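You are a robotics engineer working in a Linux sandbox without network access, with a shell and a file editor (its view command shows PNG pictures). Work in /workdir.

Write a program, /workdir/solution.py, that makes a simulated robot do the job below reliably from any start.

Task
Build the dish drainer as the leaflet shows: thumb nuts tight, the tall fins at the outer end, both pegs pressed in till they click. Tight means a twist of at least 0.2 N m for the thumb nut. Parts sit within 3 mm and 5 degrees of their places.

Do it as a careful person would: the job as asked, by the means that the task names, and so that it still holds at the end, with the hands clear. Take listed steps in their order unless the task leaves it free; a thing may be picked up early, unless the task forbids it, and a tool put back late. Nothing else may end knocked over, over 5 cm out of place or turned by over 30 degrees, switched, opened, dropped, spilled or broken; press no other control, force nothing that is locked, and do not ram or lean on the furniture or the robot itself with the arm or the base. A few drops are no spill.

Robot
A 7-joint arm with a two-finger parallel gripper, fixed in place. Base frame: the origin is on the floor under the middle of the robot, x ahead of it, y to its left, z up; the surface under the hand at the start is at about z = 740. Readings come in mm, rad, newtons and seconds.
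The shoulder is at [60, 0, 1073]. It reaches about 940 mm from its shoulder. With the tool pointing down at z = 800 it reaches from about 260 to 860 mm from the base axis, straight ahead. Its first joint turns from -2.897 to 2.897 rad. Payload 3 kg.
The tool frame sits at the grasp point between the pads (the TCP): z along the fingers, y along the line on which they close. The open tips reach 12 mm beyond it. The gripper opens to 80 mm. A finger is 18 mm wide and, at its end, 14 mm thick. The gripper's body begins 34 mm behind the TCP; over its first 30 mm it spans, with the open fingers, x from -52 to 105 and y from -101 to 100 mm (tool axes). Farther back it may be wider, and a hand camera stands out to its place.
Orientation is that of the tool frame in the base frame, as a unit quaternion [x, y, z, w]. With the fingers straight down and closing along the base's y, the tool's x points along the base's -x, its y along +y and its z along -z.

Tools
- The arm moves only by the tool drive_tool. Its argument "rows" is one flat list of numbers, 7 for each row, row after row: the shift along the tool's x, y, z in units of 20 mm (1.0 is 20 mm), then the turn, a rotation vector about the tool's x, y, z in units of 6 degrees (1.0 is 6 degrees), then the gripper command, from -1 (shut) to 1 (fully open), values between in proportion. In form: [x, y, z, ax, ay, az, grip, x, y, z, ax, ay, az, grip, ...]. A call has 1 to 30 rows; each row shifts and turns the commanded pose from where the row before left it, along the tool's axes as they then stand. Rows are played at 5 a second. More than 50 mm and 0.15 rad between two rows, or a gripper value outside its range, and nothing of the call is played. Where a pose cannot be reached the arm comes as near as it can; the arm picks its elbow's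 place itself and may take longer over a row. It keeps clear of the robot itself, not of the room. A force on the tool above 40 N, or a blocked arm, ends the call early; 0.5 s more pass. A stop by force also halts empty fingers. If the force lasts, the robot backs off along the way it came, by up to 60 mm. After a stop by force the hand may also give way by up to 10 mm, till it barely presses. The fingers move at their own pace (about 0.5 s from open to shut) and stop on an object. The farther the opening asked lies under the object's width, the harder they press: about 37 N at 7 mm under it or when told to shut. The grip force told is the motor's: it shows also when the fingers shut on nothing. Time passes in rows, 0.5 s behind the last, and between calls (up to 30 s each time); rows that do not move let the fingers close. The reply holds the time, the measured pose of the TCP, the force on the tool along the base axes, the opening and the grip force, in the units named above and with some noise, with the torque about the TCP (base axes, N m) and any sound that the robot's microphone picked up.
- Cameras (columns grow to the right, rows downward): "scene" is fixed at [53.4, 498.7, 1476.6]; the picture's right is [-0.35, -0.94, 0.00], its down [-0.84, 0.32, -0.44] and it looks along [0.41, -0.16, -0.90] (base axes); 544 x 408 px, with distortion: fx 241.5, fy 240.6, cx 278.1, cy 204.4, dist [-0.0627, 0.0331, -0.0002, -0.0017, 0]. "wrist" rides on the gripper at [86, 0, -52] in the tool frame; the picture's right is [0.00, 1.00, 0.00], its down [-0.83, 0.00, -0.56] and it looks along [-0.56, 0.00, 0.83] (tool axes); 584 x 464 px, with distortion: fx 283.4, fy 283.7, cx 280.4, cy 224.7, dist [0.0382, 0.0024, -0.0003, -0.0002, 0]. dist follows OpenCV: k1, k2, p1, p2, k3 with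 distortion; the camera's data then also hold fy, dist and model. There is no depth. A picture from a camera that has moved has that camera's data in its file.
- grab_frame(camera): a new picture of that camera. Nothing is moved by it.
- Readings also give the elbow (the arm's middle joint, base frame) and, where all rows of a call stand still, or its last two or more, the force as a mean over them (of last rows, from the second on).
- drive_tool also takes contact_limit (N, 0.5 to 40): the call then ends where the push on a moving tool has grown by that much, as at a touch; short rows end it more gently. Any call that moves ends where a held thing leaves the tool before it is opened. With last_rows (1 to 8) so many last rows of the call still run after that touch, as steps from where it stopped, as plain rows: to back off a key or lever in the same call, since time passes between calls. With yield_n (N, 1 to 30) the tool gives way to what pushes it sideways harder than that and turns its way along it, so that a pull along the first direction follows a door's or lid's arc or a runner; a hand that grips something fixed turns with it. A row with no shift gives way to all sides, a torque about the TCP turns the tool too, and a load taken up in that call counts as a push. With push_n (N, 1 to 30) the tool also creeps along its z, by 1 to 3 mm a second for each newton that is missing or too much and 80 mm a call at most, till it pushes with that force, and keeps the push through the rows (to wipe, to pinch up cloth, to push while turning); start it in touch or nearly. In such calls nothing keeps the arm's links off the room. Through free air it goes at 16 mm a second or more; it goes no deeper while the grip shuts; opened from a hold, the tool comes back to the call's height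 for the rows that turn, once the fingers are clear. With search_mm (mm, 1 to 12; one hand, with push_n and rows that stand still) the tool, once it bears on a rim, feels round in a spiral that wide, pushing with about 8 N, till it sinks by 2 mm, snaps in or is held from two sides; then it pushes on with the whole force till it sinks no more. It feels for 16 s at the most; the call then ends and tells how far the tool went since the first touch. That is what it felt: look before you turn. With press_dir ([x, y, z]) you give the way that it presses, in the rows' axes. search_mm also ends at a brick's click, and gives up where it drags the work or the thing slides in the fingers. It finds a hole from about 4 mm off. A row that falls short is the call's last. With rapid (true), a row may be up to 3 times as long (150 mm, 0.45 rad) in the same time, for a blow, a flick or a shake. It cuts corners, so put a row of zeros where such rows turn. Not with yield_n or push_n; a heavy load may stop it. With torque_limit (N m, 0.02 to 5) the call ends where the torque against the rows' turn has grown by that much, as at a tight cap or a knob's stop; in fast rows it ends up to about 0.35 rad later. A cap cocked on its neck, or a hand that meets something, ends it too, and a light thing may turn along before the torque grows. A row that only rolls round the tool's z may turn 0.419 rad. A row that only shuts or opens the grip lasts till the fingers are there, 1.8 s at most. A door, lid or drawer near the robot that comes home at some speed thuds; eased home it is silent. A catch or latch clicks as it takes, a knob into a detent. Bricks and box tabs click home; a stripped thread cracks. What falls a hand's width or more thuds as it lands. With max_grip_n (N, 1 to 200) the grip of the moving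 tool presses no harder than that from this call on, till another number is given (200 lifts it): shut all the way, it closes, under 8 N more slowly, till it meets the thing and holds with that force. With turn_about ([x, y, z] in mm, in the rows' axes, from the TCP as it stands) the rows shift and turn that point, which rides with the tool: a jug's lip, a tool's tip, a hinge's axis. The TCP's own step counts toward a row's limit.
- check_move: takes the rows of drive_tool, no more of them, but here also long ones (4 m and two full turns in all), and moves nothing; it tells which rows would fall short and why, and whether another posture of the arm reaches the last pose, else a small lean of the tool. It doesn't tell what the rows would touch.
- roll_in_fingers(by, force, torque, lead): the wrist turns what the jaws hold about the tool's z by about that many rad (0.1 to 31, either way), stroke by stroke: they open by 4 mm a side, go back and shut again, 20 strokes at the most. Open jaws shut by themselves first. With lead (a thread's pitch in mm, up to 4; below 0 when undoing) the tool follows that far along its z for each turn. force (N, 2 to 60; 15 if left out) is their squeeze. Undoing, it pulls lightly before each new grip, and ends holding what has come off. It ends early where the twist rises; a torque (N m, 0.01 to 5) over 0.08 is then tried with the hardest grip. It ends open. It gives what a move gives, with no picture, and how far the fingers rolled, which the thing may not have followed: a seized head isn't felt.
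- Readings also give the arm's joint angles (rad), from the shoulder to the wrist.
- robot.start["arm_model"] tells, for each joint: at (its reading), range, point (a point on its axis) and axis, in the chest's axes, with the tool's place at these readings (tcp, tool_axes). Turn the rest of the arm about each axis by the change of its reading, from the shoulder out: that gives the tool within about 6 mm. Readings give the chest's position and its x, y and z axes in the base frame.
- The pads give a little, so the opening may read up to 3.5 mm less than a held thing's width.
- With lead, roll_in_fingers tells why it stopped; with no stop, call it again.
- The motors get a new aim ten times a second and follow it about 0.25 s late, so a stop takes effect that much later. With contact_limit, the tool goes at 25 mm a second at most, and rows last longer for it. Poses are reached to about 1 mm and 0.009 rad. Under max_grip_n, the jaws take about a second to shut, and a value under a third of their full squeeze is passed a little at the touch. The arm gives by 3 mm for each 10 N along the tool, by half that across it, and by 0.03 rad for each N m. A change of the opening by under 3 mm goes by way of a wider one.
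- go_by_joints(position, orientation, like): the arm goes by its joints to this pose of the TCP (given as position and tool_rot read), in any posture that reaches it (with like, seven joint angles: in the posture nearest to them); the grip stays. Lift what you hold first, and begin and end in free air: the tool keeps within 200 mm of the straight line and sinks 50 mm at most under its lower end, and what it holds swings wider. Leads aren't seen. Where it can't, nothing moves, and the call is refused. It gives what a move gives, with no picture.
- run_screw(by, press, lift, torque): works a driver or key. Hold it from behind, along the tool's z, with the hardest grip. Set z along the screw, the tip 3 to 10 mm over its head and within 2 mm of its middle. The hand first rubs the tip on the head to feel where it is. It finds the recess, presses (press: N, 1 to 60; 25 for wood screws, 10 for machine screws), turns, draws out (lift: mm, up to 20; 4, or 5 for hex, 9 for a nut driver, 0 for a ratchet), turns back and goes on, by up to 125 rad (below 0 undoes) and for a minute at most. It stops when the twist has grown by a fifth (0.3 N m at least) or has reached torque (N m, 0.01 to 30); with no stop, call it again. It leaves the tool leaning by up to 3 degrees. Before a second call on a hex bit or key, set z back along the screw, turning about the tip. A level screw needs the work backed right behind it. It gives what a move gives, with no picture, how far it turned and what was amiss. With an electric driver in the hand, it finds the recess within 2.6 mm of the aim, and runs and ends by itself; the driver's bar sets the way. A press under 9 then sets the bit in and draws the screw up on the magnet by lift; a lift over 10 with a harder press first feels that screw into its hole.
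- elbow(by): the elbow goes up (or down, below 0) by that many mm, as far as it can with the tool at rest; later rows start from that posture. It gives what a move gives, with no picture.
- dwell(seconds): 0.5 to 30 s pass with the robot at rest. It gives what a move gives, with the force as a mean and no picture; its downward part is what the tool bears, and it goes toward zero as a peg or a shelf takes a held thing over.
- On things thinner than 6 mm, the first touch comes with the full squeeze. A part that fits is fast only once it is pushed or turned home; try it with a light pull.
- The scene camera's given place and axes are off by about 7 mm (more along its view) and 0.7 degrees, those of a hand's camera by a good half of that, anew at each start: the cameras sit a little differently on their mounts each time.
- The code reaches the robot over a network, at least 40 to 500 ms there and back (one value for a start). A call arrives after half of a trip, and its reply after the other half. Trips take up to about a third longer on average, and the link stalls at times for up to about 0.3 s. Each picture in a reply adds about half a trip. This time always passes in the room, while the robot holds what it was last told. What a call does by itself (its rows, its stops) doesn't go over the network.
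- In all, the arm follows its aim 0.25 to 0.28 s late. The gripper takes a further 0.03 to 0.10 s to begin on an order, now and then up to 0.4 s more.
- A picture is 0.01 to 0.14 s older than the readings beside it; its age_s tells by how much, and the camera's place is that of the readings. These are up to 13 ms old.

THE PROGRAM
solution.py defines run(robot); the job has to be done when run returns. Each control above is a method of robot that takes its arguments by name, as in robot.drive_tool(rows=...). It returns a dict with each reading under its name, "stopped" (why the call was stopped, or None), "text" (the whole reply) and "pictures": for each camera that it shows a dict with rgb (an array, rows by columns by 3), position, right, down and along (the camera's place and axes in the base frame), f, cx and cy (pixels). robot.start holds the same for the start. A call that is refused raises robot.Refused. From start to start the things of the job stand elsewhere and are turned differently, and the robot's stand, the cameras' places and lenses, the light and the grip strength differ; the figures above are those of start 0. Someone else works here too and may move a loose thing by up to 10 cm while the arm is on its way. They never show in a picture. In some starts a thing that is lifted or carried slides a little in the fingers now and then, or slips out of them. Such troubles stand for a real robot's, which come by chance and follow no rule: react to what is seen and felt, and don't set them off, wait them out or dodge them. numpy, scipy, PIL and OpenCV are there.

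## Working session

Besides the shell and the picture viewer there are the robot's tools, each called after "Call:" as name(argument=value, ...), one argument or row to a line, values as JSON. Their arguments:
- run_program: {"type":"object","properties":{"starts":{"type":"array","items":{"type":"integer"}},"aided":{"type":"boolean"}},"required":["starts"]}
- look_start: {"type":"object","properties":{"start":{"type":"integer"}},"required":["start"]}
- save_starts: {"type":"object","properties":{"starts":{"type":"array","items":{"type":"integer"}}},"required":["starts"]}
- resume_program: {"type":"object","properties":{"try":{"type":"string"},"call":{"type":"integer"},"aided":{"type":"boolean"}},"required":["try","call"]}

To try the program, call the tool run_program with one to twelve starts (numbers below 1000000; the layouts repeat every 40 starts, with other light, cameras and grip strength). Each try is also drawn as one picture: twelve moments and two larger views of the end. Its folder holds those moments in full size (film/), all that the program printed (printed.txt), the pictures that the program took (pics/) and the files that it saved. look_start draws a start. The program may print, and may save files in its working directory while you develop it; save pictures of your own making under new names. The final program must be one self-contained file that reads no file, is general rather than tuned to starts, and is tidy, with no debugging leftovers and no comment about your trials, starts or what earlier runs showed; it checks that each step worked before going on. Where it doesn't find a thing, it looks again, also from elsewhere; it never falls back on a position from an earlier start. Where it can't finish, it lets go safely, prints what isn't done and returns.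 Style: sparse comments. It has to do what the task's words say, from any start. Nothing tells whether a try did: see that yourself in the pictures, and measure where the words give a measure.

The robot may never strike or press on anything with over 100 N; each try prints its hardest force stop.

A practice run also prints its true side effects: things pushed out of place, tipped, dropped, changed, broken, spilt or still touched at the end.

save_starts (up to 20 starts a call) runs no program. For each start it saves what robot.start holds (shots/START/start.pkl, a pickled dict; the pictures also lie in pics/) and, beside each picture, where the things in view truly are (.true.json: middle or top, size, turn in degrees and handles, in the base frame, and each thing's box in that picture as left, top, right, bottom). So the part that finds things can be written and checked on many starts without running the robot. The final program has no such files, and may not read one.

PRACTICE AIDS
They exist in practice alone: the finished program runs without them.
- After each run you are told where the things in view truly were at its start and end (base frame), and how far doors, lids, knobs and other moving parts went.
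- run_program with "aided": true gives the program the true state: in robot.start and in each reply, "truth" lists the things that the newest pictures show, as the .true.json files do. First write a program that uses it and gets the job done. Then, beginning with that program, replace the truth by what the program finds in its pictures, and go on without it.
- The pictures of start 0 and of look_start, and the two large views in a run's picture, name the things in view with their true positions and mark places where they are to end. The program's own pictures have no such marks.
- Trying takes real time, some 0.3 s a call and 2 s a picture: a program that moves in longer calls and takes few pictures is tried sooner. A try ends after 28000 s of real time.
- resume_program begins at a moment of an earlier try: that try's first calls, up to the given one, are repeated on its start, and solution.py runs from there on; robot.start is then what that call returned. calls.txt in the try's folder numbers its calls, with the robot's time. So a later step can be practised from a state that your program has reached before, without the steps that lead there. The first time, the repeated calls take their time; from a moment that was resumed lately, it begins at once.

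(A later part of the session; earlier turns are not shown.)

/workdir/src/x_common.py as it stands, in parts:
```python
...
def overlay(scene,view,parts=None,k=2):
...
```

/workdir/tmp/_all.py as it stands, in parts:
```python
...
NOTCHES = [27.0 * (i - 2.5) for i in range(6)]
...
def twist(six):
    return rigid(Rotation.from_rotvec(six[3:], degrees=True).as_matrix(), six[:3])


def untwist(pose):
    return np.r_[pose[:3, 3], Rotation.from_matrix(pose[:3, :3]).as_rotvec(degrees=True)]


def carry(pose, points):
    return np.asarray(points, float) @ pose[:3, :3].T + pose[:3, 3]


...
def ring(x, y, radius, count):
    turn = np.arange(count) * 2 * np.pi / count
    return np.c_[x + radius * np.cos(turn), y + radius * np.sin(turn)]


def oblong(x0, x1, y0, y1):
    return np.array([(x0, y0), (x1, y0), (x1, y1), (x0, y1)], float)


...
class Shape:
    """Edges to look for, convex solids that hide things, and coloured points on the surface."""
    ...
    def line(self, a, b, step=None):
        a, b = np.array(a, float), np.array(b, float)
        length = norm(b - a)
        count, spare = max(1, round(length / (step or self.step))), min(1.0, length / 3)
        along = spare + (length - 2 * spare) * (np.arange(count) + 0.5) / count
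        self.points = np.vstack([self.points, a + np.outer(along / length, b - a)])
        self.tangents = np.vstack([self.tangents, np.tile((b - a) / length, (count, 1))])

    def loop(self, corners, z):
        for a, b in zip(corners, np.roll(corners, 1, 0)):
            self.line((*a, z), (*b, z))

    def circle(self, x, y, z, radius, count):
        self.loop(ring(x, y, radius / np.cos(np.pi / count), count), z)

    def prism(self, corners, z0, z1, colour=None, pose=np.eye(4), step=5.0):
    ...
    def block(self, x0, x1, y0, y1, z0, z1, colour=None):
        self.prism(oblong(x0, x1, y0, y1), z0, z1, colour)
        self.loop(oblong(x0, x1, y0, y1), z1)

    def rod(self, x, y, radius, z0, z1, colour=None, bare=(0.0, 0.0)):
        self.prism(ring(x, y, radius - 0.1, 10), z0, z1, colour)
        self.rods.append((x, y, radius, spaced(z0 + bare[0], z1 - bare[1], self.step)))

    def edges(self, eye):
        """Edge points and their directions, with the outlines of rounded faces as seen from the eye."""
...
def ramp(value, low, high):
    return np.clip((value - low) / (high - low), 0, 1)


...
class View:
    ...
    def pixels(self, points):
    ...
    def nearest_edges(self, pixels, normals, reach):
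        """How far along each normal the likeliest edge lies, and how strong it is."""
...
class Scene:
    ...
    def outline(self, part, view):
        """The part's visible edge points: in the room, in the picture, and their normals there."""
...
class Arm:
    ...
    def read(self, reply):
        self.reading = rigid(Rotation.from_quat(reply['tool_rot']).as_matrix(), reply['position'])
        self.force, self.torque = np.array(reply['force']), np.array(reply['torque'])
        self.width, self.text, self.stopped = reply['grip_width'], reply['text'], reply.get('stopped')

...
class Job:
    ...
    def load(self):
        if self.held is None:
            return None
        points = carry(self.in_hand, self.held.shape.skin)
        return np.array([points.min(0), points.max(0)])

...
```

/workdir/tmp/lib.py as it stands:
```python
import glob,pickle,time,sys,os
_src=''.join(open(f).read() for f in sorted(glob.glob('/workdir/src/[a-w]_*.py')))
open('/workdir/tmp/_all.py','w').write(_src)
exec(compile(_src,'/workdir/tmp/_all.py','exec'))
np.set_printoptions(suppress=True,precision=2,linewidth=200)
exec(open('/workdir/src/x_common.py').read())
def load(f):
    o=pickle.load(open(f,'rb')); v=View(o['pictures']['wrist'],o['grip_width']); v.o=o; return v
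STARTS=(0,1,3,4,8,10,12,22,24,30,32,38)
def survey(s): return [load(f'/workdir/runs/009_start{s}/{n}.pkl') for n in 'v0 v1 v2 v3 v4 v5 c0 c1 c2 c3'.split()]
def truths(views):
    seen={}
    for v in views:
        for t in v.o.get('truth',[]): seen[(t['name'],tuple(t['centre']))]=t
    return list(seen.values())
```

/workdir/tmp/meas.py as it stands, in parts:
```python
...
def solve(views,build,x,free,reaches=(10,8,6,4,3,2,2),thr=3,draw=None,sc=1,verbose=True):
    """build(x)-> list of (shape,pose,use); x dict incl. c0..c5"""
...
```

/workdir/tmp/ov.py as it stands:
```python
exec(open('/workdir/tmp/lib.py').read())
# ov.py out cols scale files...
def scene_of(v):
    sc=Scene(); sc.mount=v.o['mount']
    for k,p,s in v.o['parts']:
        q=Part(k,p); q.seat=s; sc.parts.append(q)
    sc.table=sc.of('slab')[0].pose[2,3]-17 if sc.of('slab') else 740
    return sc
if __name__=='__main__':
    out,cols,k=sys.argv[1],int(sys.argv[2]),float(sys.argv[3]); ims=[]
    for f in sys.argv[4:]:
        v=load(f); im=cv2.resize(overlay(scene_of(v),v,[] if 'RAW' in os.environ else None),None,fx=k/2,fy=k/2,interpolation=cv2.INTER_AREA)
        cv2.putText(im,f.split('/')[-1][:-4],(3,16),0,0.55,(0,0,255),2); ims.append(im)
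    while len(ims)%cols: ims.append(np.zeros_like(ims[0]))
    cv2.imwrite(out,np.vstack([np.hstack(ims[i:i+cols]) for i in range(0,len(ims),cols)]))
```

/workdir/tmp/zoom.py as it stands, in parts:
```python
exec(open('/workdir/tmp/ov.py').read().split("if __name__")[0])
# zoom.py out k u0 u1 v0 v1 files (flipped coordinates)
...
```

View /workdir/tmp/v.png

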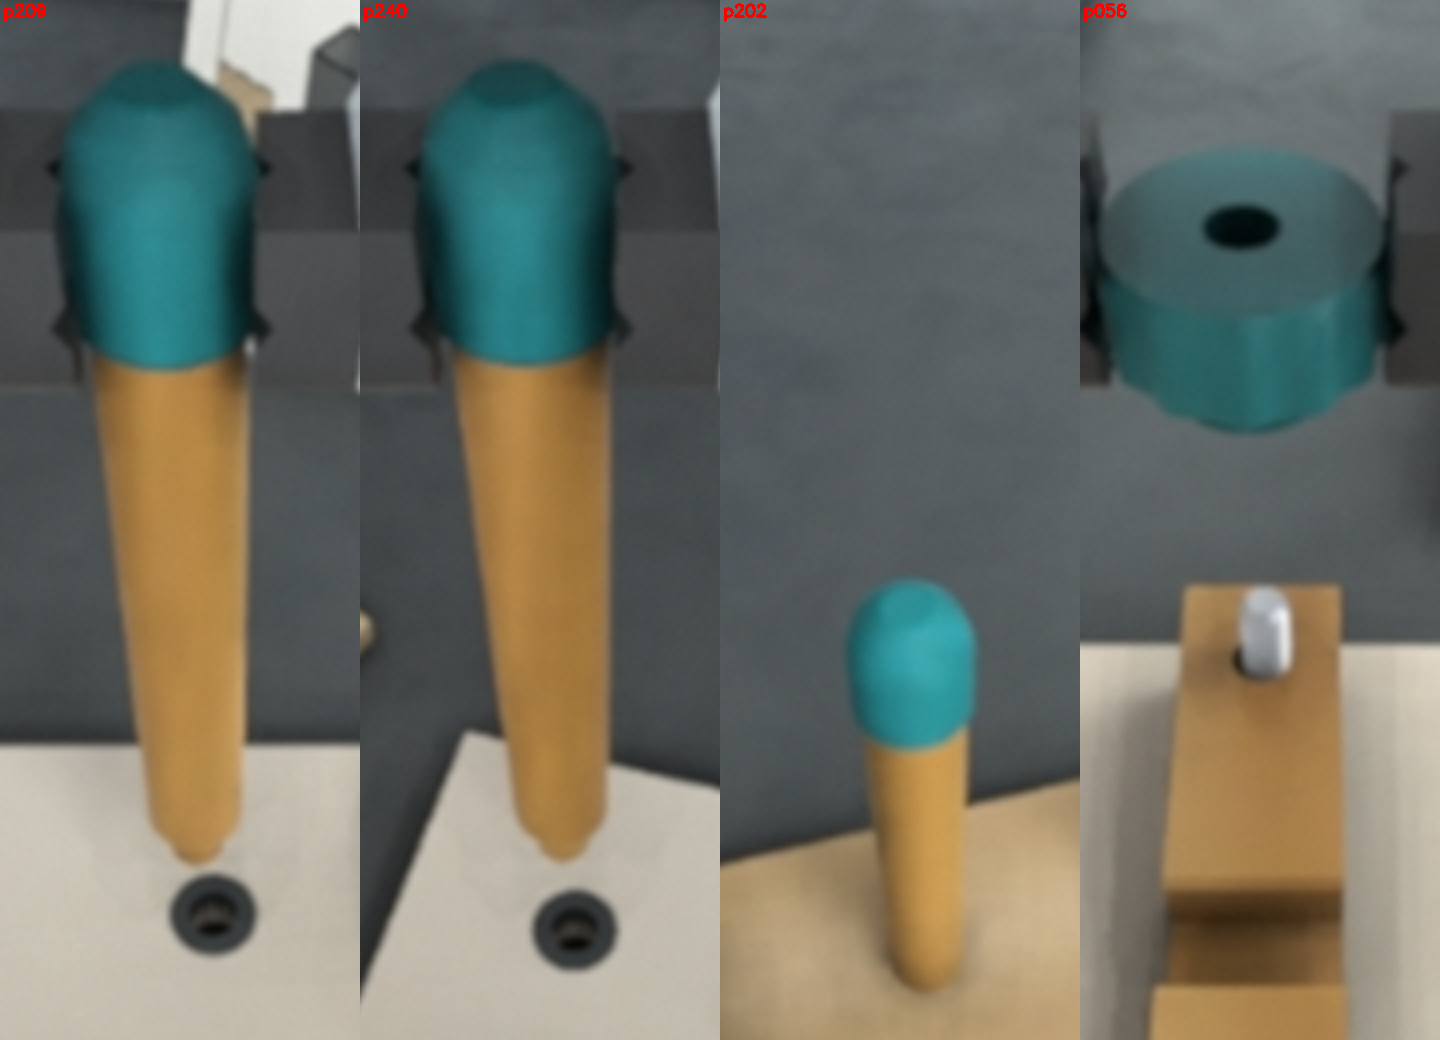

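```bash
cd /workdir; cat > tmp/refine.py <<'E'
exec(open('/workdir/tmp/ov.py').read().split("if __name__")[0])
def refine(factory,par,free,inst,reaches=(6,4,3,2,2),draw=None):
    """inst: list of (files, index of the part, spread, held?)"""
    I=[]
    for files,idx,spread in inst:
        V=[load('/workdir/runs/'+f+'.pkl') for f in files]; S=[scene_of(v) for v in V]
        I.append(dict(V=V,S=S,idx=idx,spread=np.array(spread,float),pose=[s.parts[idx].pose for s in S],held=V[0].o['held']==idx))
        if not I[-1]['held']: I[-1]['pose']=[I[-1]['pose'][-1]]*len(V)
    n=len(free); x=np.zeros(n+6*len(I))
    def P(x): return {**par,**{k:par[k]+x[i] for i,k in enumerate(free)}}
    def poses(it,j,x):
        d=twist(x[n+6*j:n+6*j+6])
        return [(v.tool@d@inv(v.tool)@p if it['held'] else p@d) for v,p in zip(it['V'],it['pose'])]
    prior=np.r_[[1/25]*n,np.concatenate([1/it['spread']**2 for it in I])]*0.25
    for reach in reaches:
        sh=factory(P(x)); A=[]
        for j,it in enumerate(I):
            for v,s,pose in zip(it['V'],it['S'],poses(it,j,x)):
                part=s.parts[it['idx']]; part.shape,part.pose=sh,pose
                pts,px,nn=s.outline(part,v); cam=v.tool@s.mount
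                allp=carry(pose,sh.edges(carry(inv(pose),cam[:3,3]))[0]); ix=np.array([np.argmin(norm(allp-p,axis=1)) for p in pts],int)
                off,st=v.nearest_edges(px,nn,reach); A.append((ix,px+off[:,None]*nn,nn,ramp(st,2,12),cam))
        def res(x,sh):
            o=[];k=0
            for j,it in enumerate(I):
                for v,pose in zip(it['V'],poses(it,j,x)):
                    ix,q,nn,w,cam=A[k];k+=1
                    o.append(((v.pixels(carry(inv(cam)@pose,sh.edges(carry(inv(pose),cam[:3,3]))[0][ix]))-q)*nn).sum(1))
            return np.concatenate(o)
        r=res(x,sh);w0=np.concatenate([a[3] for a in A]);J=[]
        for i in range(len(x)):
            y=x.copy();y[i]+=1e-3;J.append((res(y,factory(P(y)) if i<n else sh)-r)/1e-3)
        J=np.array(J).T;dx=0*x
        for wd in np.geomspace(reach,max(.5,reach/5),10):
            w=w0/(1+((r+J@dx)/wd)**2)**2;H=J.T@(J*w[:,None])+np.diag(prior);dx=-np.linalg.solve(H,J.T@(w*r)+prior*x)
        x=x+dx
    sd=np.sqrt(np.diag(inv(H)))*.5
    print(' '.join(f'{k}={P(x)[k]:.2f}({sd[i]:.2f})' for i,k in enumerate(free)),'med',np.median(abs(r)).round(2))
    for j in range(len(I)): print('   ',I[j]['held'],x[n+6*j:n+6*j+6],untwist(inv(I[j]['V'][0].tool)@poses(I[j],j,x)[0])[:3] if I[j]['held'] else '')
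    if draw:
        ims=[]
        for it in I:
            for v,s in zip(it['V'],it['S']):
                p=s.parts[it['idx']];c=v.pixels(carry(inv(v.tool@s.mount),p.middle));u,w=(np.array([583,463])-c).astype(int)*draw
                im=cv2.copyMakeBorder(overlay(s,v,[p],k=draw),500,500,500,500,0);ims.append(im[w+500-330:w+500+330,u+500-160:u+500+160])
        cv2.imwrite('/workdir/tmp/v.png',np.hstack(ims[:6]))
    return P(x)
HELD=(1,1,.3,1,.5,1); STAND=(3,3,.01,.01,.01,3); e=.01
E
cat > tmp/r1.py <<'E'
exec(open('/workdir/tmp/refine.py').read())
def peg(p):
    s=Shape('wood');s.rod(0,0,p['r'],p['zs'],p['zc'],bare=(3,3));s.rod(0,0,p['rc'],p['zc'],p['zd'],'teal',bare=(1.5,1.5))
    s.circle(0,0,p['zc'],p['rc'],20);s.circle(0,0,p['zs'],p['r'],20);s.circle(0,0,0,p['rp'],10);s.circle(0,0,p['H'],p['rt'],14);s.prism(ring(0,0,3.3,10),0,p['zs']);s.prism(ring(0,0,4,10),p['zd'],p['H']);return s
R='017_start0/'
refine(peg,dict(r=7.4,zs=12.1,zc=105,rc=8.4,zd=119.3,rp=3.5,H=124,rt=4.5),'r zs zc rc rp H rt'.split(),[([R+'p209'],15,HELD),([R+'p240'],19,HELD),([R+'p202'],15,STAND),([R+'p233'],19,STAND),([R+'p202'],19,STAND)],draw=3)
def rail(p):
    shape=Shape('wood');floor=p['fl'];L,W,H=p['L'],p['W'],p['H']
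    cuts=[-L]+[x*p['p']/27+side for x in NOTCHES for side in(-p['n'],p['n'])]+[L]
    shape.prism(oblong(-L,L,-W,W),0,floor);shape.loop(oblong(-L,L,-W,W),0)
    for x0,x1 in zip(cuts[::2],cuts[1::2]): shape.block(x0,x1,-W,W,floor,H)
    for y in(-W,W):
        for x0,x1 in zip(cuts[1::2],cuts[2::2]): shape.line((x0,y,floor),(x1,y,floor))
        for x in cuts: shape.line((x,y,floor),(x,y,H))
    for x in (-p['h'],p['h']): shape.circle(x,0,H,p['hr'],10)
    return shape
R='010_start0/'
refine(rail,dict(fl=11.4,L=116.3,W=10.1,H=22.1,p=27,n=5.6,h=104,hr=3.3),'fl L W H p n h hr'.split(),[([R+'p023'],1,HELD),([R+'p041'],2,HELD),([R+'p014'],1,STAND),([R+'p032'],2,STAND),(['016_start0/p056','016_start0/p065','012_start0/p056'],2,STAND),(['016_start0/p061'],2,STAND),(['016_start0/p117'],2,STAND)])
E
python3 tmp/r1.py
```

```text
r=7.52(0.03) zs=12.08(0.72) zc=104.35(0.42) rc=8.47(0.06) rp=4.23(0.25) H=124.24(0.33) rt=3.59(0.06) med 0.19
    True [ 0.01  1.01 -0.07 -0.01 -0.25  0.  ] [ -0.04   0.31 112.22]
    True [-0.17  1.28 -0.15  0.69 -0.23 -0.02] [ -0.97  -0.71 112.7 ]
    False [ 0.15  0.17 -0.   -0.   -0.   -0.  ] 
    False [ 0.36 -0.61 -0.    0.    0.   -0.  ] 
    False [-0.03 -0.79 -0.    0.   -0.   -0.  ] 
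fl=12.22(0.18) L=115.51(0.11) W=10.05(0.01) H=22.07(0.13) p=26.88(0.03) n=5.51(0.02) h=104.51(0.19) hr=3.22(0.07) med 0.2
    True [ 0.19 -0.83 -0.28  0.27 -0.4   0.01] [53.61  0.67 16.33]
    True [ 0.34  1.68 -0.06  0.03 -0.19 -0.24] [ 0.99  0.43 14.88]
    False [-1.26  0.35  0.   -0.   -0.   -0.2 ] 
    False [-0.22 -0.25  0.    0.   -0.   -0.27] 
    False [-0.03 -0.36  0.    0.   -0.    0.12] 
    False [-0.27 -0.44 -0.    0.    0.    0.14] 
    False [-0.24 -0.38 -0.    0.    0.    0.14] 
```

View /workdir/tmp/v.png

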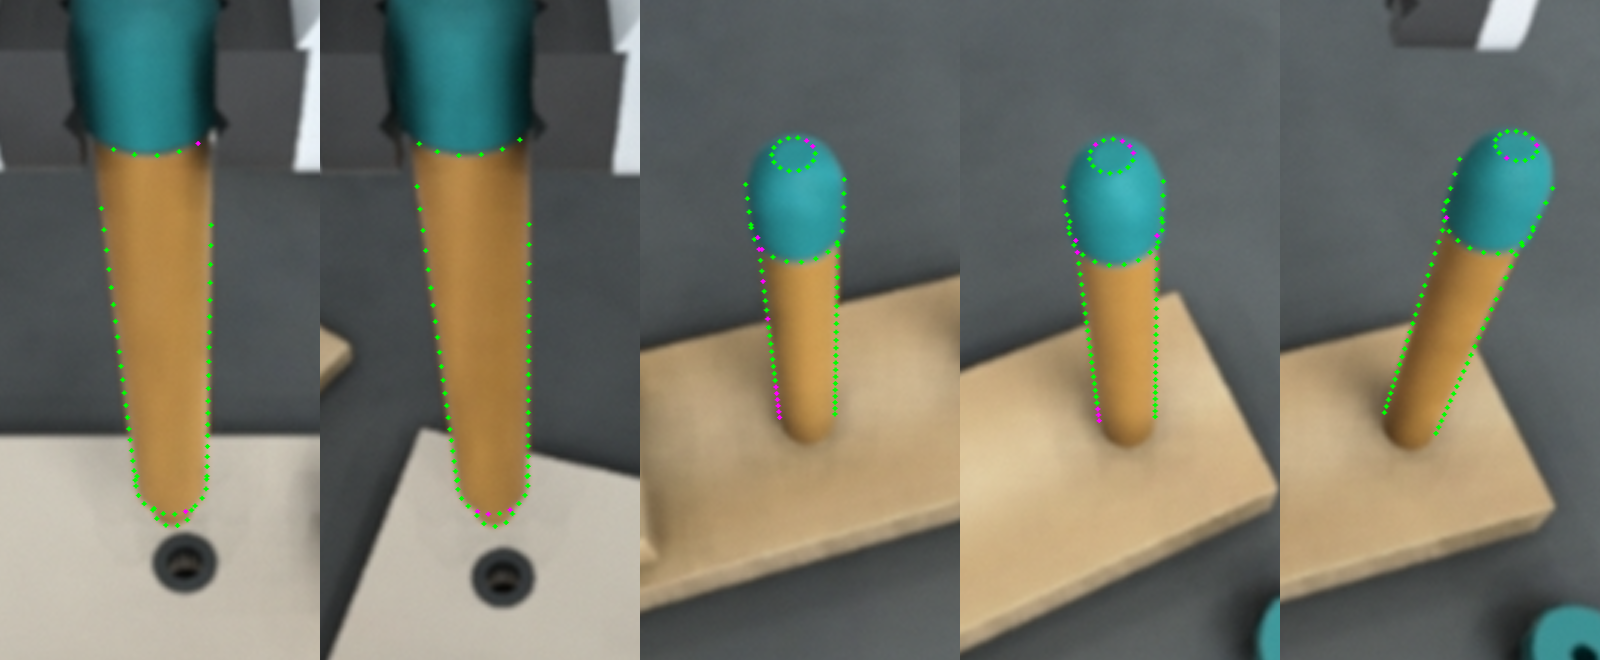

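```bash
cd /workdir && ls && wc -l src/* && cat src/a_head.py && cat src/b_shapes.py
```

```text
build.py
pics
runs
shots
solution.py
src
start0
tmp
   83 src/a_head.py
  239 src/b_shapes.py
   72 src/c_view.py
  100 src/d_scene.py
  105 src/f_arm.py
  115 src/g_plan.py
  136 src/h_job.py
   16 src/x_common.py
   33 src/y_dev.py
  899 total
"""Builds the dish drainer.

Every part has a small 3D model. The models are fitted to the edges in wrist pictures, and they
tell the planner where the hand has room. Lengths are in mm, angles in degrees, poses are 4x4.
"""
import itertools

import cv2
import numpy as np
from numpy.linalg import inv, norm
from scipy.spatial.transform import Rotation

UP = np.array([0.0, 0.0, 1.0])
SHOULDER = np.array([60.0, 0.0, 1073.0])
TABLE = 740.0
SLAB_THICKNESS = 17.0
RAIL_HEIGHT = 22.0
RAIL_MIDDLE = -72.0
RAIL_SIDES = (-45.0, 45.0)
HOLES = (-104.0, 104.0)
NOTCHES = [27.0 * (i - 2.5) for i in range(6)]
STUDS = [(RAIL_MIDDLE + x, y) for x in HOLES for y in RAIL_SIDES]
STUD_HEIGHT = 33.0
SOCKETS = [(85.0, -42.0), (160.0, -42.0)]
FRAME = (124.8, 38.2)


class Failed(Exception):
    """The job cannot go on."""


def frame(x=0.0, y=0.0, z=0.0, yaw=0.0, pitch=0.0, roll=0.0):
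    turn = Rotation.from_euler('xyz', [roll, pitch, yaw], degrees=True)
    return rigid(turn.as_matrix(), (x, y, z))


def rigid(axes, origin):
    pose = np.eye(4)
    pose[:3, :3], pose[:3, 3] = axes, origin
    return pose


def twist(six):
    return rigid(Rotation.from_rotvec(six[3:], degrees=True).as_matrix(), six[:3])


def untwist(pose):
    return np.r_[pose[:3, 3], Rotation.from_matrix(pose[:3, :3]).as_rotvec(degrees=True)]


def carry(pose, points):
    return np.asarray(points, float) @ pose[:3, :3].T + pose[:3, 3]


def shifted(pose, by):
    return rigid(pose[:3, :3], pose[:3, 3] + by)


def heading(vector):
    return np.degrees(np.arctan2(vector[1], vector[0]))


def angle(a, b):
    return np.degrees(np.arctan2(norm(np.cross(a, b)), a @ b))


def spaced(low, high, step):
    return np.linspace(low, high, max(1, int(np.ceil(abs(high - low) / step))) + 1)


def ring(x, y, radius, count):
    turn = np.arange(count) * 2 * np.pi / count
    return np.c_[x + radius * np.cos(turn), y + radius * np.sin(turn)]


def oblong(x0, x1, y0, y1):
    return np.array([(x0, y0), (x1, y0), (x1, y1), (x0, y1)], float)


HAND_DOWN = frame(pitch=180)
CAMERA_MOUNT = rigid(frame(pitch=-34.2, yaw=0)[:3, :3] @ frame(yaw=90)[:3, :3], (86.4, 0.0, -52.0))


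class Shape:
    """Edges to look for, convex solids that hide things, and coloured points on the surface."""

    def __init__(self, colour, step=4.0):
        self.colour, self.step = colour, step
        self.points, self.tangents, self.skin = (np.zeros((0, 3)) for _ in range(3))
        self.paint = np.zeros(0, object)
        self.rods, self.arches, self.solids = [], [], []

    def line(self, a, b, step=None):
        a, b = np.array(a, float), np.array(b, float)
        length = norm(b - a)
        count, spare = max(1, round(length / (step or self.step))), min(1.0, length / 3)
        along = spare + (length - 2 * spare) * (np.arange(count) + 0.5) / count
        self.points = np.vstack([self.points, a + np.outer(along / length, b - a)])
        self.tangents = np.vstack([self.tangents, np.tile((b - a) / length, (count, 1))])

    def loop(self, corners, z):
        for a, b in zip(corners, np.roll(corners, 1, 0)):
            self.line((*a, z), (*b, z))

    def circle(self, x, y, z, radius, count):
        self.loop(ring(x, y, radius / np.cos(np.pi / count), count), z)

    def prism(self, corners, z0, z1, colour=None, pose=np.eye(4), step=5.0):
        sides = np.roll(corners, -1, 0) - corners
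        normals = np.c_[sides[:, 1], -sides[:, 0]] / norm(sides, axis=1)[:, None]
        limits = (normals * corners).sum(1)
        planes = np.r_[np.c_[normals, 0 * limits, -limits], [[0, 0, 1, -z1], [0, 0, -1, z0]]]
        self.solids.append(planes @ inv(pose))
        rim = np.vstack([a + np.outer(spaced(0, norm(d), step)[:-1] / norm(d), d)
                         for a, d in zip(corners, sides)])
        spans = [spaced(low, high, step) for low, high in zip(corners.min(0), corners.max(0))]
        grid = np.array(list(itertools.product(*spans)))
        grid = grid[(grid @ normals.T - limits).max(1) < -1]
        layers = [(rim, z) for z in spaced(z0, z1, step)] + [(grid, z0), (grid, z1)]
        skin = np.vstack([np.c_[flat, np.full(len(flat), z)] for flat, z in layers])
        self.skin = np.vstack([self.skin, carry(pose, skin)])
        self.paint = np.r_[self.paint, [colour or self.colour] * len(skin)]
        self.low, self.high = self.skin.min(0), self.skin.max(0)

    def block(self, x0, x1, y0, y1, z0, z1, colour=None):
        self.prism(oblong(x0, x1, y0, y1), z0, z1, colour)
        self.loop(oblong(x0, x1, y0, y1), z1)

    def rod(self, x, y, radius, z0, z1, colour=None, bare=(0.0, 0.0)):
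        self.prism(ring(x, y, radius - 0.1, 10), z0, z1, colour)
        self.rods.append((x, y, radius, spaced(z0 + bare[0], z1 - bare[1], self.step)))

    def edges(self, eye):
        """Edge points and their directions, with the outlines of rounded faces as seen from the eye."""
        points, tangents = [self.points], [self.tangents]
        for x, y, radius, heights in self.rods:
            toward = eye[:2] - (x, y)
            half = np.arccos(min(1.0, radius / norm(toward)))
            for side in np.arctan2(toward[1], toward[0]) + np.array([-half, half]):
                points.append([(x + radius * np.cos(side), y + radius * np.sin(side), z)
                               for z in heights])
                tangents.append(np.tile(UP, (len(heights), 1)))
        for arch in self.arches:
            rays = (arch - eye[1:]) @ (1, 1j)
            bearing = np.angle(rays / rays.mean())
            for end in {bearing.argmin(), bearing.argmax()} - {0, len(arch) - 1}:
                points.append([(x, *arch[end]) for x in np.linspace(-4, 4, 7)])
                tangents.append(np.tile((1, 0, 0), (7, 1)))
        return np.vstack(points), np.vstack(tangents)

    def hides(self, points, eye, grow):
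        rays, middle = eye - points, (self.low + self.high) / 2
        along = np.clip(((middle - points) * rays).sum(1) / (rays * rays).sum(1), 0, 1)
        miss = norm(points + along[:, None] * rays - middle, axis=1)
        near = np.flatnonzero(miss < norm(self.high - middle) + 3)
        hidden = np.zeros(len(points), bool)
        for planes in self.solids if len(near) else []:
            rate = rays[near] @ planes[:, :3].T
            rate[rate == 0] = 1e-9
            cut = (grow - planes[:, 3] - points[near] @ planes[:, :3].T) / rate
            enter = np.where(rate < 0, cut, 0).max(1)
            hidden[near] |= np.maximum(enter, 0) < np.minimum(np.where(rate > 0, cut, 1).min(1), 1)
        return hidden


def slab_shape():
    shape = Shape('pale', 5.0)
    shape.block(-195, 195, -80, 80, -SLAB_THICKNESS, 0)
    for x, y in STUDS:
        shape.rod(x, y, 3.0, 0, STUD_HEIGHT, 'any', bare=(6, 4))
    for x, y in SOCKETS:
        shape.circle(x, y, 0, 8.2, 16)
    x, y = FRAME
    for a, b in ((51, 30), (55.8, 34.8)):
        shape.loop(oblong(x - a, x + a, y - b, y + b), 9)
    for side in (-1, 1):
        shape.prism(oblong(-2.4, 2.4, -34.8, 34.8) + (x + 53.4 * side, y), 0, 9, 'grey')
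        shape.prism(oblong(-51, 51, -2.4, 2.4) + (x, y + 32.4 * side), 0, 9, 'grey')
    return shape


def rail_shape():
    shape = Shape('wood')
    floor = 11.5
    cuts = [-116.0] + [x + side for x in NOTCHES for side in (-5.7, 5.7)] + [116.0]
    shape.prism(oblong(-116, 116, -10, 10), 0, floor)
    shape.loop(oblong(-116, 116, -10, 10), 0)
    for x0, x1 in zip(cuts[::2], cuts[1::2]):
        shape.block(x0, x1, -10, 10, floor, RAIL_HEIGHT)
    for y in (-10, 10):
        for x0, x1 in zip(cuts[1::2], cuts[2::2]):
            shape.line((x0, y, floor), (x1, y, floor))
        for x in cuts:
            shape.line((x, y, floor), (x, y, RAIL_HEIGHT))
    for x in HOLES:
        shape.circle(x, 0, RAIL_HEIGHT, 3.3, 10)
    return shape


def nut_shape():
    shape = Shape('teal')
    shape.circle(0, 0, 15.8, 12.2, 24)
    shape.circle(0, 0, 15.8, 3.1, 10)
    shape.rod(0, 0, 12.3, 4, 15.8, bare=(2, 2))
    shape.prism(ring(0, 0, 9, 10), 0, 4)
    return shape


def fin_shape(height):
    shape = Shape('wood')
    arch = ring(0, 0, 1, 192)[:97] * (66, 30) + (0, height - 30)
    foot = [(-66, 0)] + [(y + dy, z) for y in RAIL_SIDES for dy, z in
                         ((-10.8, 0), (-10.8, 10.6), (10.8, 10.6), (10.8, 0))] + [(66, 0)]
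    outline = np.vstack([arch[::4], foot])
    for x in (-5, 5):
        for a, b in zip(outline, np.roll(outline, 1, 0)):
            shape.line((x, *a), (x, *b))
    for y in (-66, 66):
        shape.line((-5, y, 0), (5, y, 0), step=1.2)
    shape.arches.append(arch)
    shape.prism(np.vstack([arch[::8], (-66, 10.6), (66, 10.6)]), -5, 5, pose=frame(yaw=90, roll=90))
    for y0, y1 in ((-66, -55.8), (-34.2, 34.2), (55.8, 66)):
        shape.prism(oblong(-5, 5, y0, y1), 0, 10.6)
    return shape


def holder_shape():
    shape = Shape('grey')
    for side in (-1, 1):
        for inset, z in ((0, 82), (3, 82), (0, 0)):
            shape.line((-43, side * (29 - inset), z), (43, side * (29 - inset), z))
            shape.line((side * (50 - inset), -22, z), (side * (50 - inset), 22, z))
        shape.prism(oblong(-47, 47, -1.5, 1.5) + (0, side * 27.5), 0, 82)
        shape.prism(oblong(-1.5, 1.5, -26, 26) + (side * 48.5, 0), 0, 82)
    return shape


def divider_shape():
    shape = Shape('teal')
    corners = oblong(-2.5, 2.5, -25, 25)
    shape.block(-2.5, 2.5, -25, 25, 0, 102)
    shape.loop(corners, 0)
    for corner in corners:
        shape.line((*corner, 0), (*corner, 102))
    return shape


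def peg_shape():
    shape = Shape('wood')
    shape.rod(0, 0, 4.0, 0, 12, 'any', bare=(6, 6))
    shape.rod(0, 0, 7.4, 12, 105, bare=(4, 4))
    shape.rod(0, 0, 8.4, 105, 121, 'teal', bare=(2, 6))
    shape.rod(0, 0, 4.0, 121, 124, 'teal')
    shape.circle(0, 0, 105, 8.4, 16)
    del shape.rods[::3]
    return shape


def rack_shape():
    shape = Shape('wood', 5.0)
    shape.block(-110, 110, -68, 68, 0, 8)
    for x in np.arange(-3, 4) * 34.0:
        shape.prism(oblong(max(x - 11, -110), min(x + 11, 110), -20, 20), 8, 24)
    return shape


def stand_shape():
    shape = Shape('wood', 5.0)
    shape.block(-85, 85, -32, 32, 0, 18)
    for x in (-63, -49):
        shape.prism(oblong(x - 3.5, x + 3.5, -25, 25), 18, 36)
    return shape


def leaflet_shape():
    shape = Shape('pale', 8.0)
    lean = frame(z=4, pitch=30)
    corners = carry(lean, [(0, -211, 0), (0, 211, 0), (0, 211, 302), (0, -211, 302)])
    for a, b in zip(corners, np.roll(corners, 1, 0)):
        shape.line(a, b)
    shape.prism(oblong(0, 4, -211, 211), 0, 302, pose=lean, step=9.0)
    return shape


SHAPES = {'slab': slab_shape(), 'rail': rail_shape(), 'nut': nut_shape(),
          'tall fin': fin_shape(95), 'short fin': fin_shape(62), 'holder': holder_shape(),
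          'divider': divider_shape(), 'peg': peg_shape(), 'rack': rack_shape(),
          'stand': stand_shape(), 'leaflet': leaflet_shape()}


FLARE = 0.48


def finger_shape(width):
    """Both fingers in the tool frame: straight tips, flaring out further back."""
    shape = Shape('any')
    for yaw in (0, 180):
        pose = frame(yaw=yaw) @ frame(y=width / 2, yaw=90, roll=90)
        shape.prism(oblong(0, 15, -7, 12), -10, 10, pose=pose, step=30)
        shape.prism(np.array([(8, -50), (35, -50), (15, -7), (3, -7)]), -11, 11, pose=pose, step=30)
    return shape


BODY_BOXES = np.array([[(-24, -101, -50), (24, 101, -34)], [(-32, -102, -105), (32, 102, -50)],
                       [(70, -22, -85), (113, 22, -44)], [(30, -22, -115), (95, 22, -70)],
                       [(-56, -22, -105), (-30, 22, -49)], [(-56, -56, -260), (56, 56, -100)]])


class Part:
    def __init__(self, kind, pose):
        self.kind, self.shape, self.pose = kind, SHAPES[kind], pose
        self.seat = None

    @property
    def middle(self):
        return carry(self.pose, (self.shape.low + self.shape.high) / 2)

    @property
    def skin(self):
        return carry(self.pose, self.shape.skin)
```

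```bash
cd /workdir && cat src/c_view.py src/d_scene.py
```

```text
def ramp(value, low, high):
    return np.clip((value - low) / (high - low), 0, 1)


def sample(image, pixels, how=cv2.INTER_LINEAR):
    flat = pixels.reshape(-1, 2).astype(np.float32)
    grid = np.resize(flat, (len(flat) // 1024 + 1, 1024, 2))
    values = cv2.remap(image, grid, None, how, borderMode=cv2.BORDER_REPLICATE)
    depth = image.shape[2:]
    return values.reshape(-1, *depth)[:len(flat)].reshape(pixels.shape[:-1] + depth)


def edge_field(image, blur, strong):
    """Edge strength, up to one, along twice the edge's angle; clutter then sums to nothing."""
    image = cv2.GaussianBlur(image, (0, 0), 0.8)
    dx, dy = (cv2.Sobel(image, cv2.CV_32F, i, 1 - i) / 8 for i in (1, 0))
    field = np.dstack([(dx * dx - dy * dy).sum(2), 2 * (dx * dy).sum(2)])
    field /= (dx * dx + dy * dy).sum(2)[..., None] + strong ** 2
    return cv2.GaussianBlur(field, (0, 0), blur)


def doubled(normals):
    return np.stack([normals[..., 0] ** 2 - normals[..., 1] ** 2,
                     2 * normals[..., 0] * normals[..., 1]], -1)


class View:
    """One wrist picture, with the pose of the tool and the place of the fingers."""

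    def __init__(self, picture, width):
        axes = np.column_stack([picture[key] for key in ('right', 'down', 'along')])
        camera = rigid(Rotation.from_matrix(axes).as_matrix(), picture['position'])
        self.tool = camera @ inv(CAMERA_MOUNT)
        self.focus = np.array([picture['f'], picture.get('fy', picture['f'])])
        self.centre = np.array([picture['cx'], picture['cy']])
        self.lens = picture.get('dist', np.zeros(5))
        self.rgb = np.asarray(picture['rgb'], np.float32)[..., :3]
        self.size = np.array(self.rgb.shape[1::-1])
        self.smooth = cv2.GaussianBlur(255 * (self.rgb / 255) ** 1.6, (0, 0), 0.7)
        self.field = edge_field(self.rgb, 1.2, 5.0)
        self.fingers = finger_shape(width)

    def pixels(self, points):
        x, y = np.moveaxis(points[..., :2] / np.maximum(points[..., 2:], 1), -1, 0)
        k1, k2, p1, p2, k3 = self.lens
        r = np.minimum(x * x + y * y, 4)
        gain = 1 + r * (k1 + r * (k2 + r * k3))
        return self.centre + self.focus * np.stack(
            [x * gain + 2 * p1 * x * y + p2 * (r + 2 * x * x),
             y * gain + 2 * p2 * x * y + p1 * (r + 2 * y * y)], -1)

    def covers(self, points):
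        pixels = self.pixels(points)
        inside = (pixels > 4) & (pixels < self.size - (5, 14))
        return inside.all(-1) & (points[..., 2] > 20)

    def nearest_edges(self, pixels, normals, reach):
        """How far along each normal the likeliest edge lies, and how strong it is."""
        steps = np.arange(-reach - 1.5, reach + 1.51, 0.5)
        lines = pixels[:, None] + steps[:, None] * normals[:, None]
        sideways = (normals[:, ::-1] * (-1, 1))[:, None]
        profile = sum(sample(self.smooth, lines + k * sideways, cv2.INTER_CUBIC) for k in (-1, 0, 1))
        slope = norm(profile[:, 4:] - profile[:, :-4], axis=2) / 6
        before, here, after, steps = slope[:, :-2], slope[:, 1:-1], slope[:, 2:], steps[3:-3]
        merit = np.sqrt(here) * np.exp(-(steps / reach) ** 2) * (here >= before) * (here > after)
        best = np.arange(len(pixels)), merit.argmax(1)
        bend = np.minimum(before[best] - 2 * here[best] + after[best], -1e-6)
        found = merit[best] > 0
        offsets = steps[best[1]] + 0.25 * (before[best] - after[best]) / bend * found
        return offsets, here[best] * found


ON_TABLE = np.array([10.0, 10.0, 0.2, 0.05, 0.05, 8.0])
FREE = np.array([3.0, 3.0, 3.0, 3.0, 3.0, 3.0])
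IN_HAND = np.array([5.0, 0.7, 5.0, 1.5, 6.0, 1.5])


class Scene:
    """The parts as far as they are known, and the means to measure them in pictures."""

    def __init__(self):
        self.parts = []
        self.mount = CAMERA_MOUNT.copy()
        self.table = TABLE

    def of(self, kind):
        return [part for part in self.parts if part.kind == kind]

    def in_sight(self, points, view, own=None):
        camera = view.tool @ self.mount
        seen = view.covers(carry(inv(camera), points))
        screens = [(view.fingers, view.tool, 1.5)]
        screens += [(part.shape, part.pose, 0.3) for part in self.parts if part is not own]
        screens += [(own.shape, own.pose, -0.3)] if own else []
        for shape, pose, grow in screens:
            if seen.any():
                back = inv(pose)
                seen[seen] = ~shape.hides(carry(back, points[seen]), carry(back, camera[:3, 3]), grow)
        return seen

    def outline(self, part, view):
        """The part's visible edge points: in the room, in the picture, and their normals there."""
        camera = view.tool @ self.mount
        points, tangents = part.shape.edges(carry(inv(part.pose), camera[:3, 3]))
        points, tangents = carry(part.pose, points), tangents @ part.pose[:3, :3].T
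        local = carry(inv(camera), points)
        pixels = view.pixels(local)
        along = view.pixels(local + 0.5 * tangents @ camera[:3, :3]) - pixels
        length = norm(along, axis=1)
        keep = self.in_sight(points, view, part) & (length * local[:, 2] > 0.12 * view.focus[0])
        return points[keep], pixels[keep], along[keep, ::-1] * (-1, 1) / length[keep, None]

    def search(self, part, views, pivot, spans, count=9):
        """Moves the part to the best of a grid of poses around the pivot."""
        grid = np.array(list(itertools.product(
            *[np.linspace(-span, span, count) if span else [0.0] for span in spans])))
        turns = Rotation.from_rotvec(grid[:, 3:], degrees=True).as_matrix()
        merit = np.zeros(len(grid))
        for view in views:
            points, _, normals = self.outline(part, view)
            skip = len(points) // 150 + 1
            moved = carry(inv(pivot), points[::skip]) @ turns.transpose(0, 2, 1) + grid[:, None, :3]
            pixels = view.pixels(carry(inv(view.tool @ self.mount) @ pivot, moved))
            merit += skip * (sample(view.field, pixels) * doubled(normals[::skip])).sum((1, 2))
        best = grid[np.argmax(merit - 1e-3 * norm(grid, axis=1))]
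        part.pose = pivot @ twist(best) @ inv(pivot) @ part.pose

    def fit(self, part, views, pivot, spread, reaches=(4, 3, 2, 2), calibrate=False):
        """Draws the model onto the edges in the pictures; may correct the camera's mount too."""
        first, mount = part.pose, self.mount
        stiffness = 1 / np.r_[spread, [10, 10, 10, 1, 1, 1] if calibrate else [1e-4] * 6] ** 2
        change = np.zeros(12)
        for reach in reaches:
            slopes, misses, weights = [np.zeros((0, 12))], [[]], [[]]
            for view in views:
                points, pixels, normals = self.outline(part, view)
                if not len(points):
                    continue
                offsets, strength = view.nearest_edges(pixels, normals, reach)
                camera = view.tool @ self.mount
                local = carry(inv(camera), points)
                pull = np.column_stack([((view.pixels(local + 0.1 * axis) - pixels) * normals).sum(1)
                                        for axis in np.eye(3)]) / 0.1
                push = pull @ camera[:3, :3].T @ pivot[:3, :3]
                lever = carry(inv(pivot), points) - change[:3]
                slopes.append(np.c_[push, np.radians(np.cross(lever, push)),
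                                    -pull, -np.radians(np.cross(local, pull))])
                misses.append(offsets)
                weights.append(ramp(strength, 2, 12))
            slopes, misses, weights = map(np.concatenate, (slopes, misses, weights))
            step = np.zeros(12)
            for width in np.geomspace(reach, max(0.5, reach / 5), 10):
                trust = weights / (1 + ((slopes @ step - misses) / width) ** 2) ** 2
                step = np.linalg.solve(slopes.T @ (slopes * trust[:, None]) + np.diag(stiffness),
                                       slopes.T @ (trust * misses) - stiffness * change)
            change += step
            part.pose = pivot @ twist(change[:6]) @ inv(pivot) @ first
            self.mount = mount @ twist(change[6:])

    def support(self, part, views):
        """The share of the part's visible edge points that the pictures bear out, and their number."""
        hits = total = 0
        for view in views:
            _, pixels, normals = self.outline(part, view)
            if len(pixels):
                offsets, strength = view.nearest_edges(pixels, normals, 2)
                aligned = (sample(view.field, pixels) * doubled(normals)).sum(1) > 0.05
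                hits += np.sum((abs(offsets) < 1.3) & (strength > 2.5) & aligned)
                total += len(pixels)
        return hits / max(total, 1), total
```

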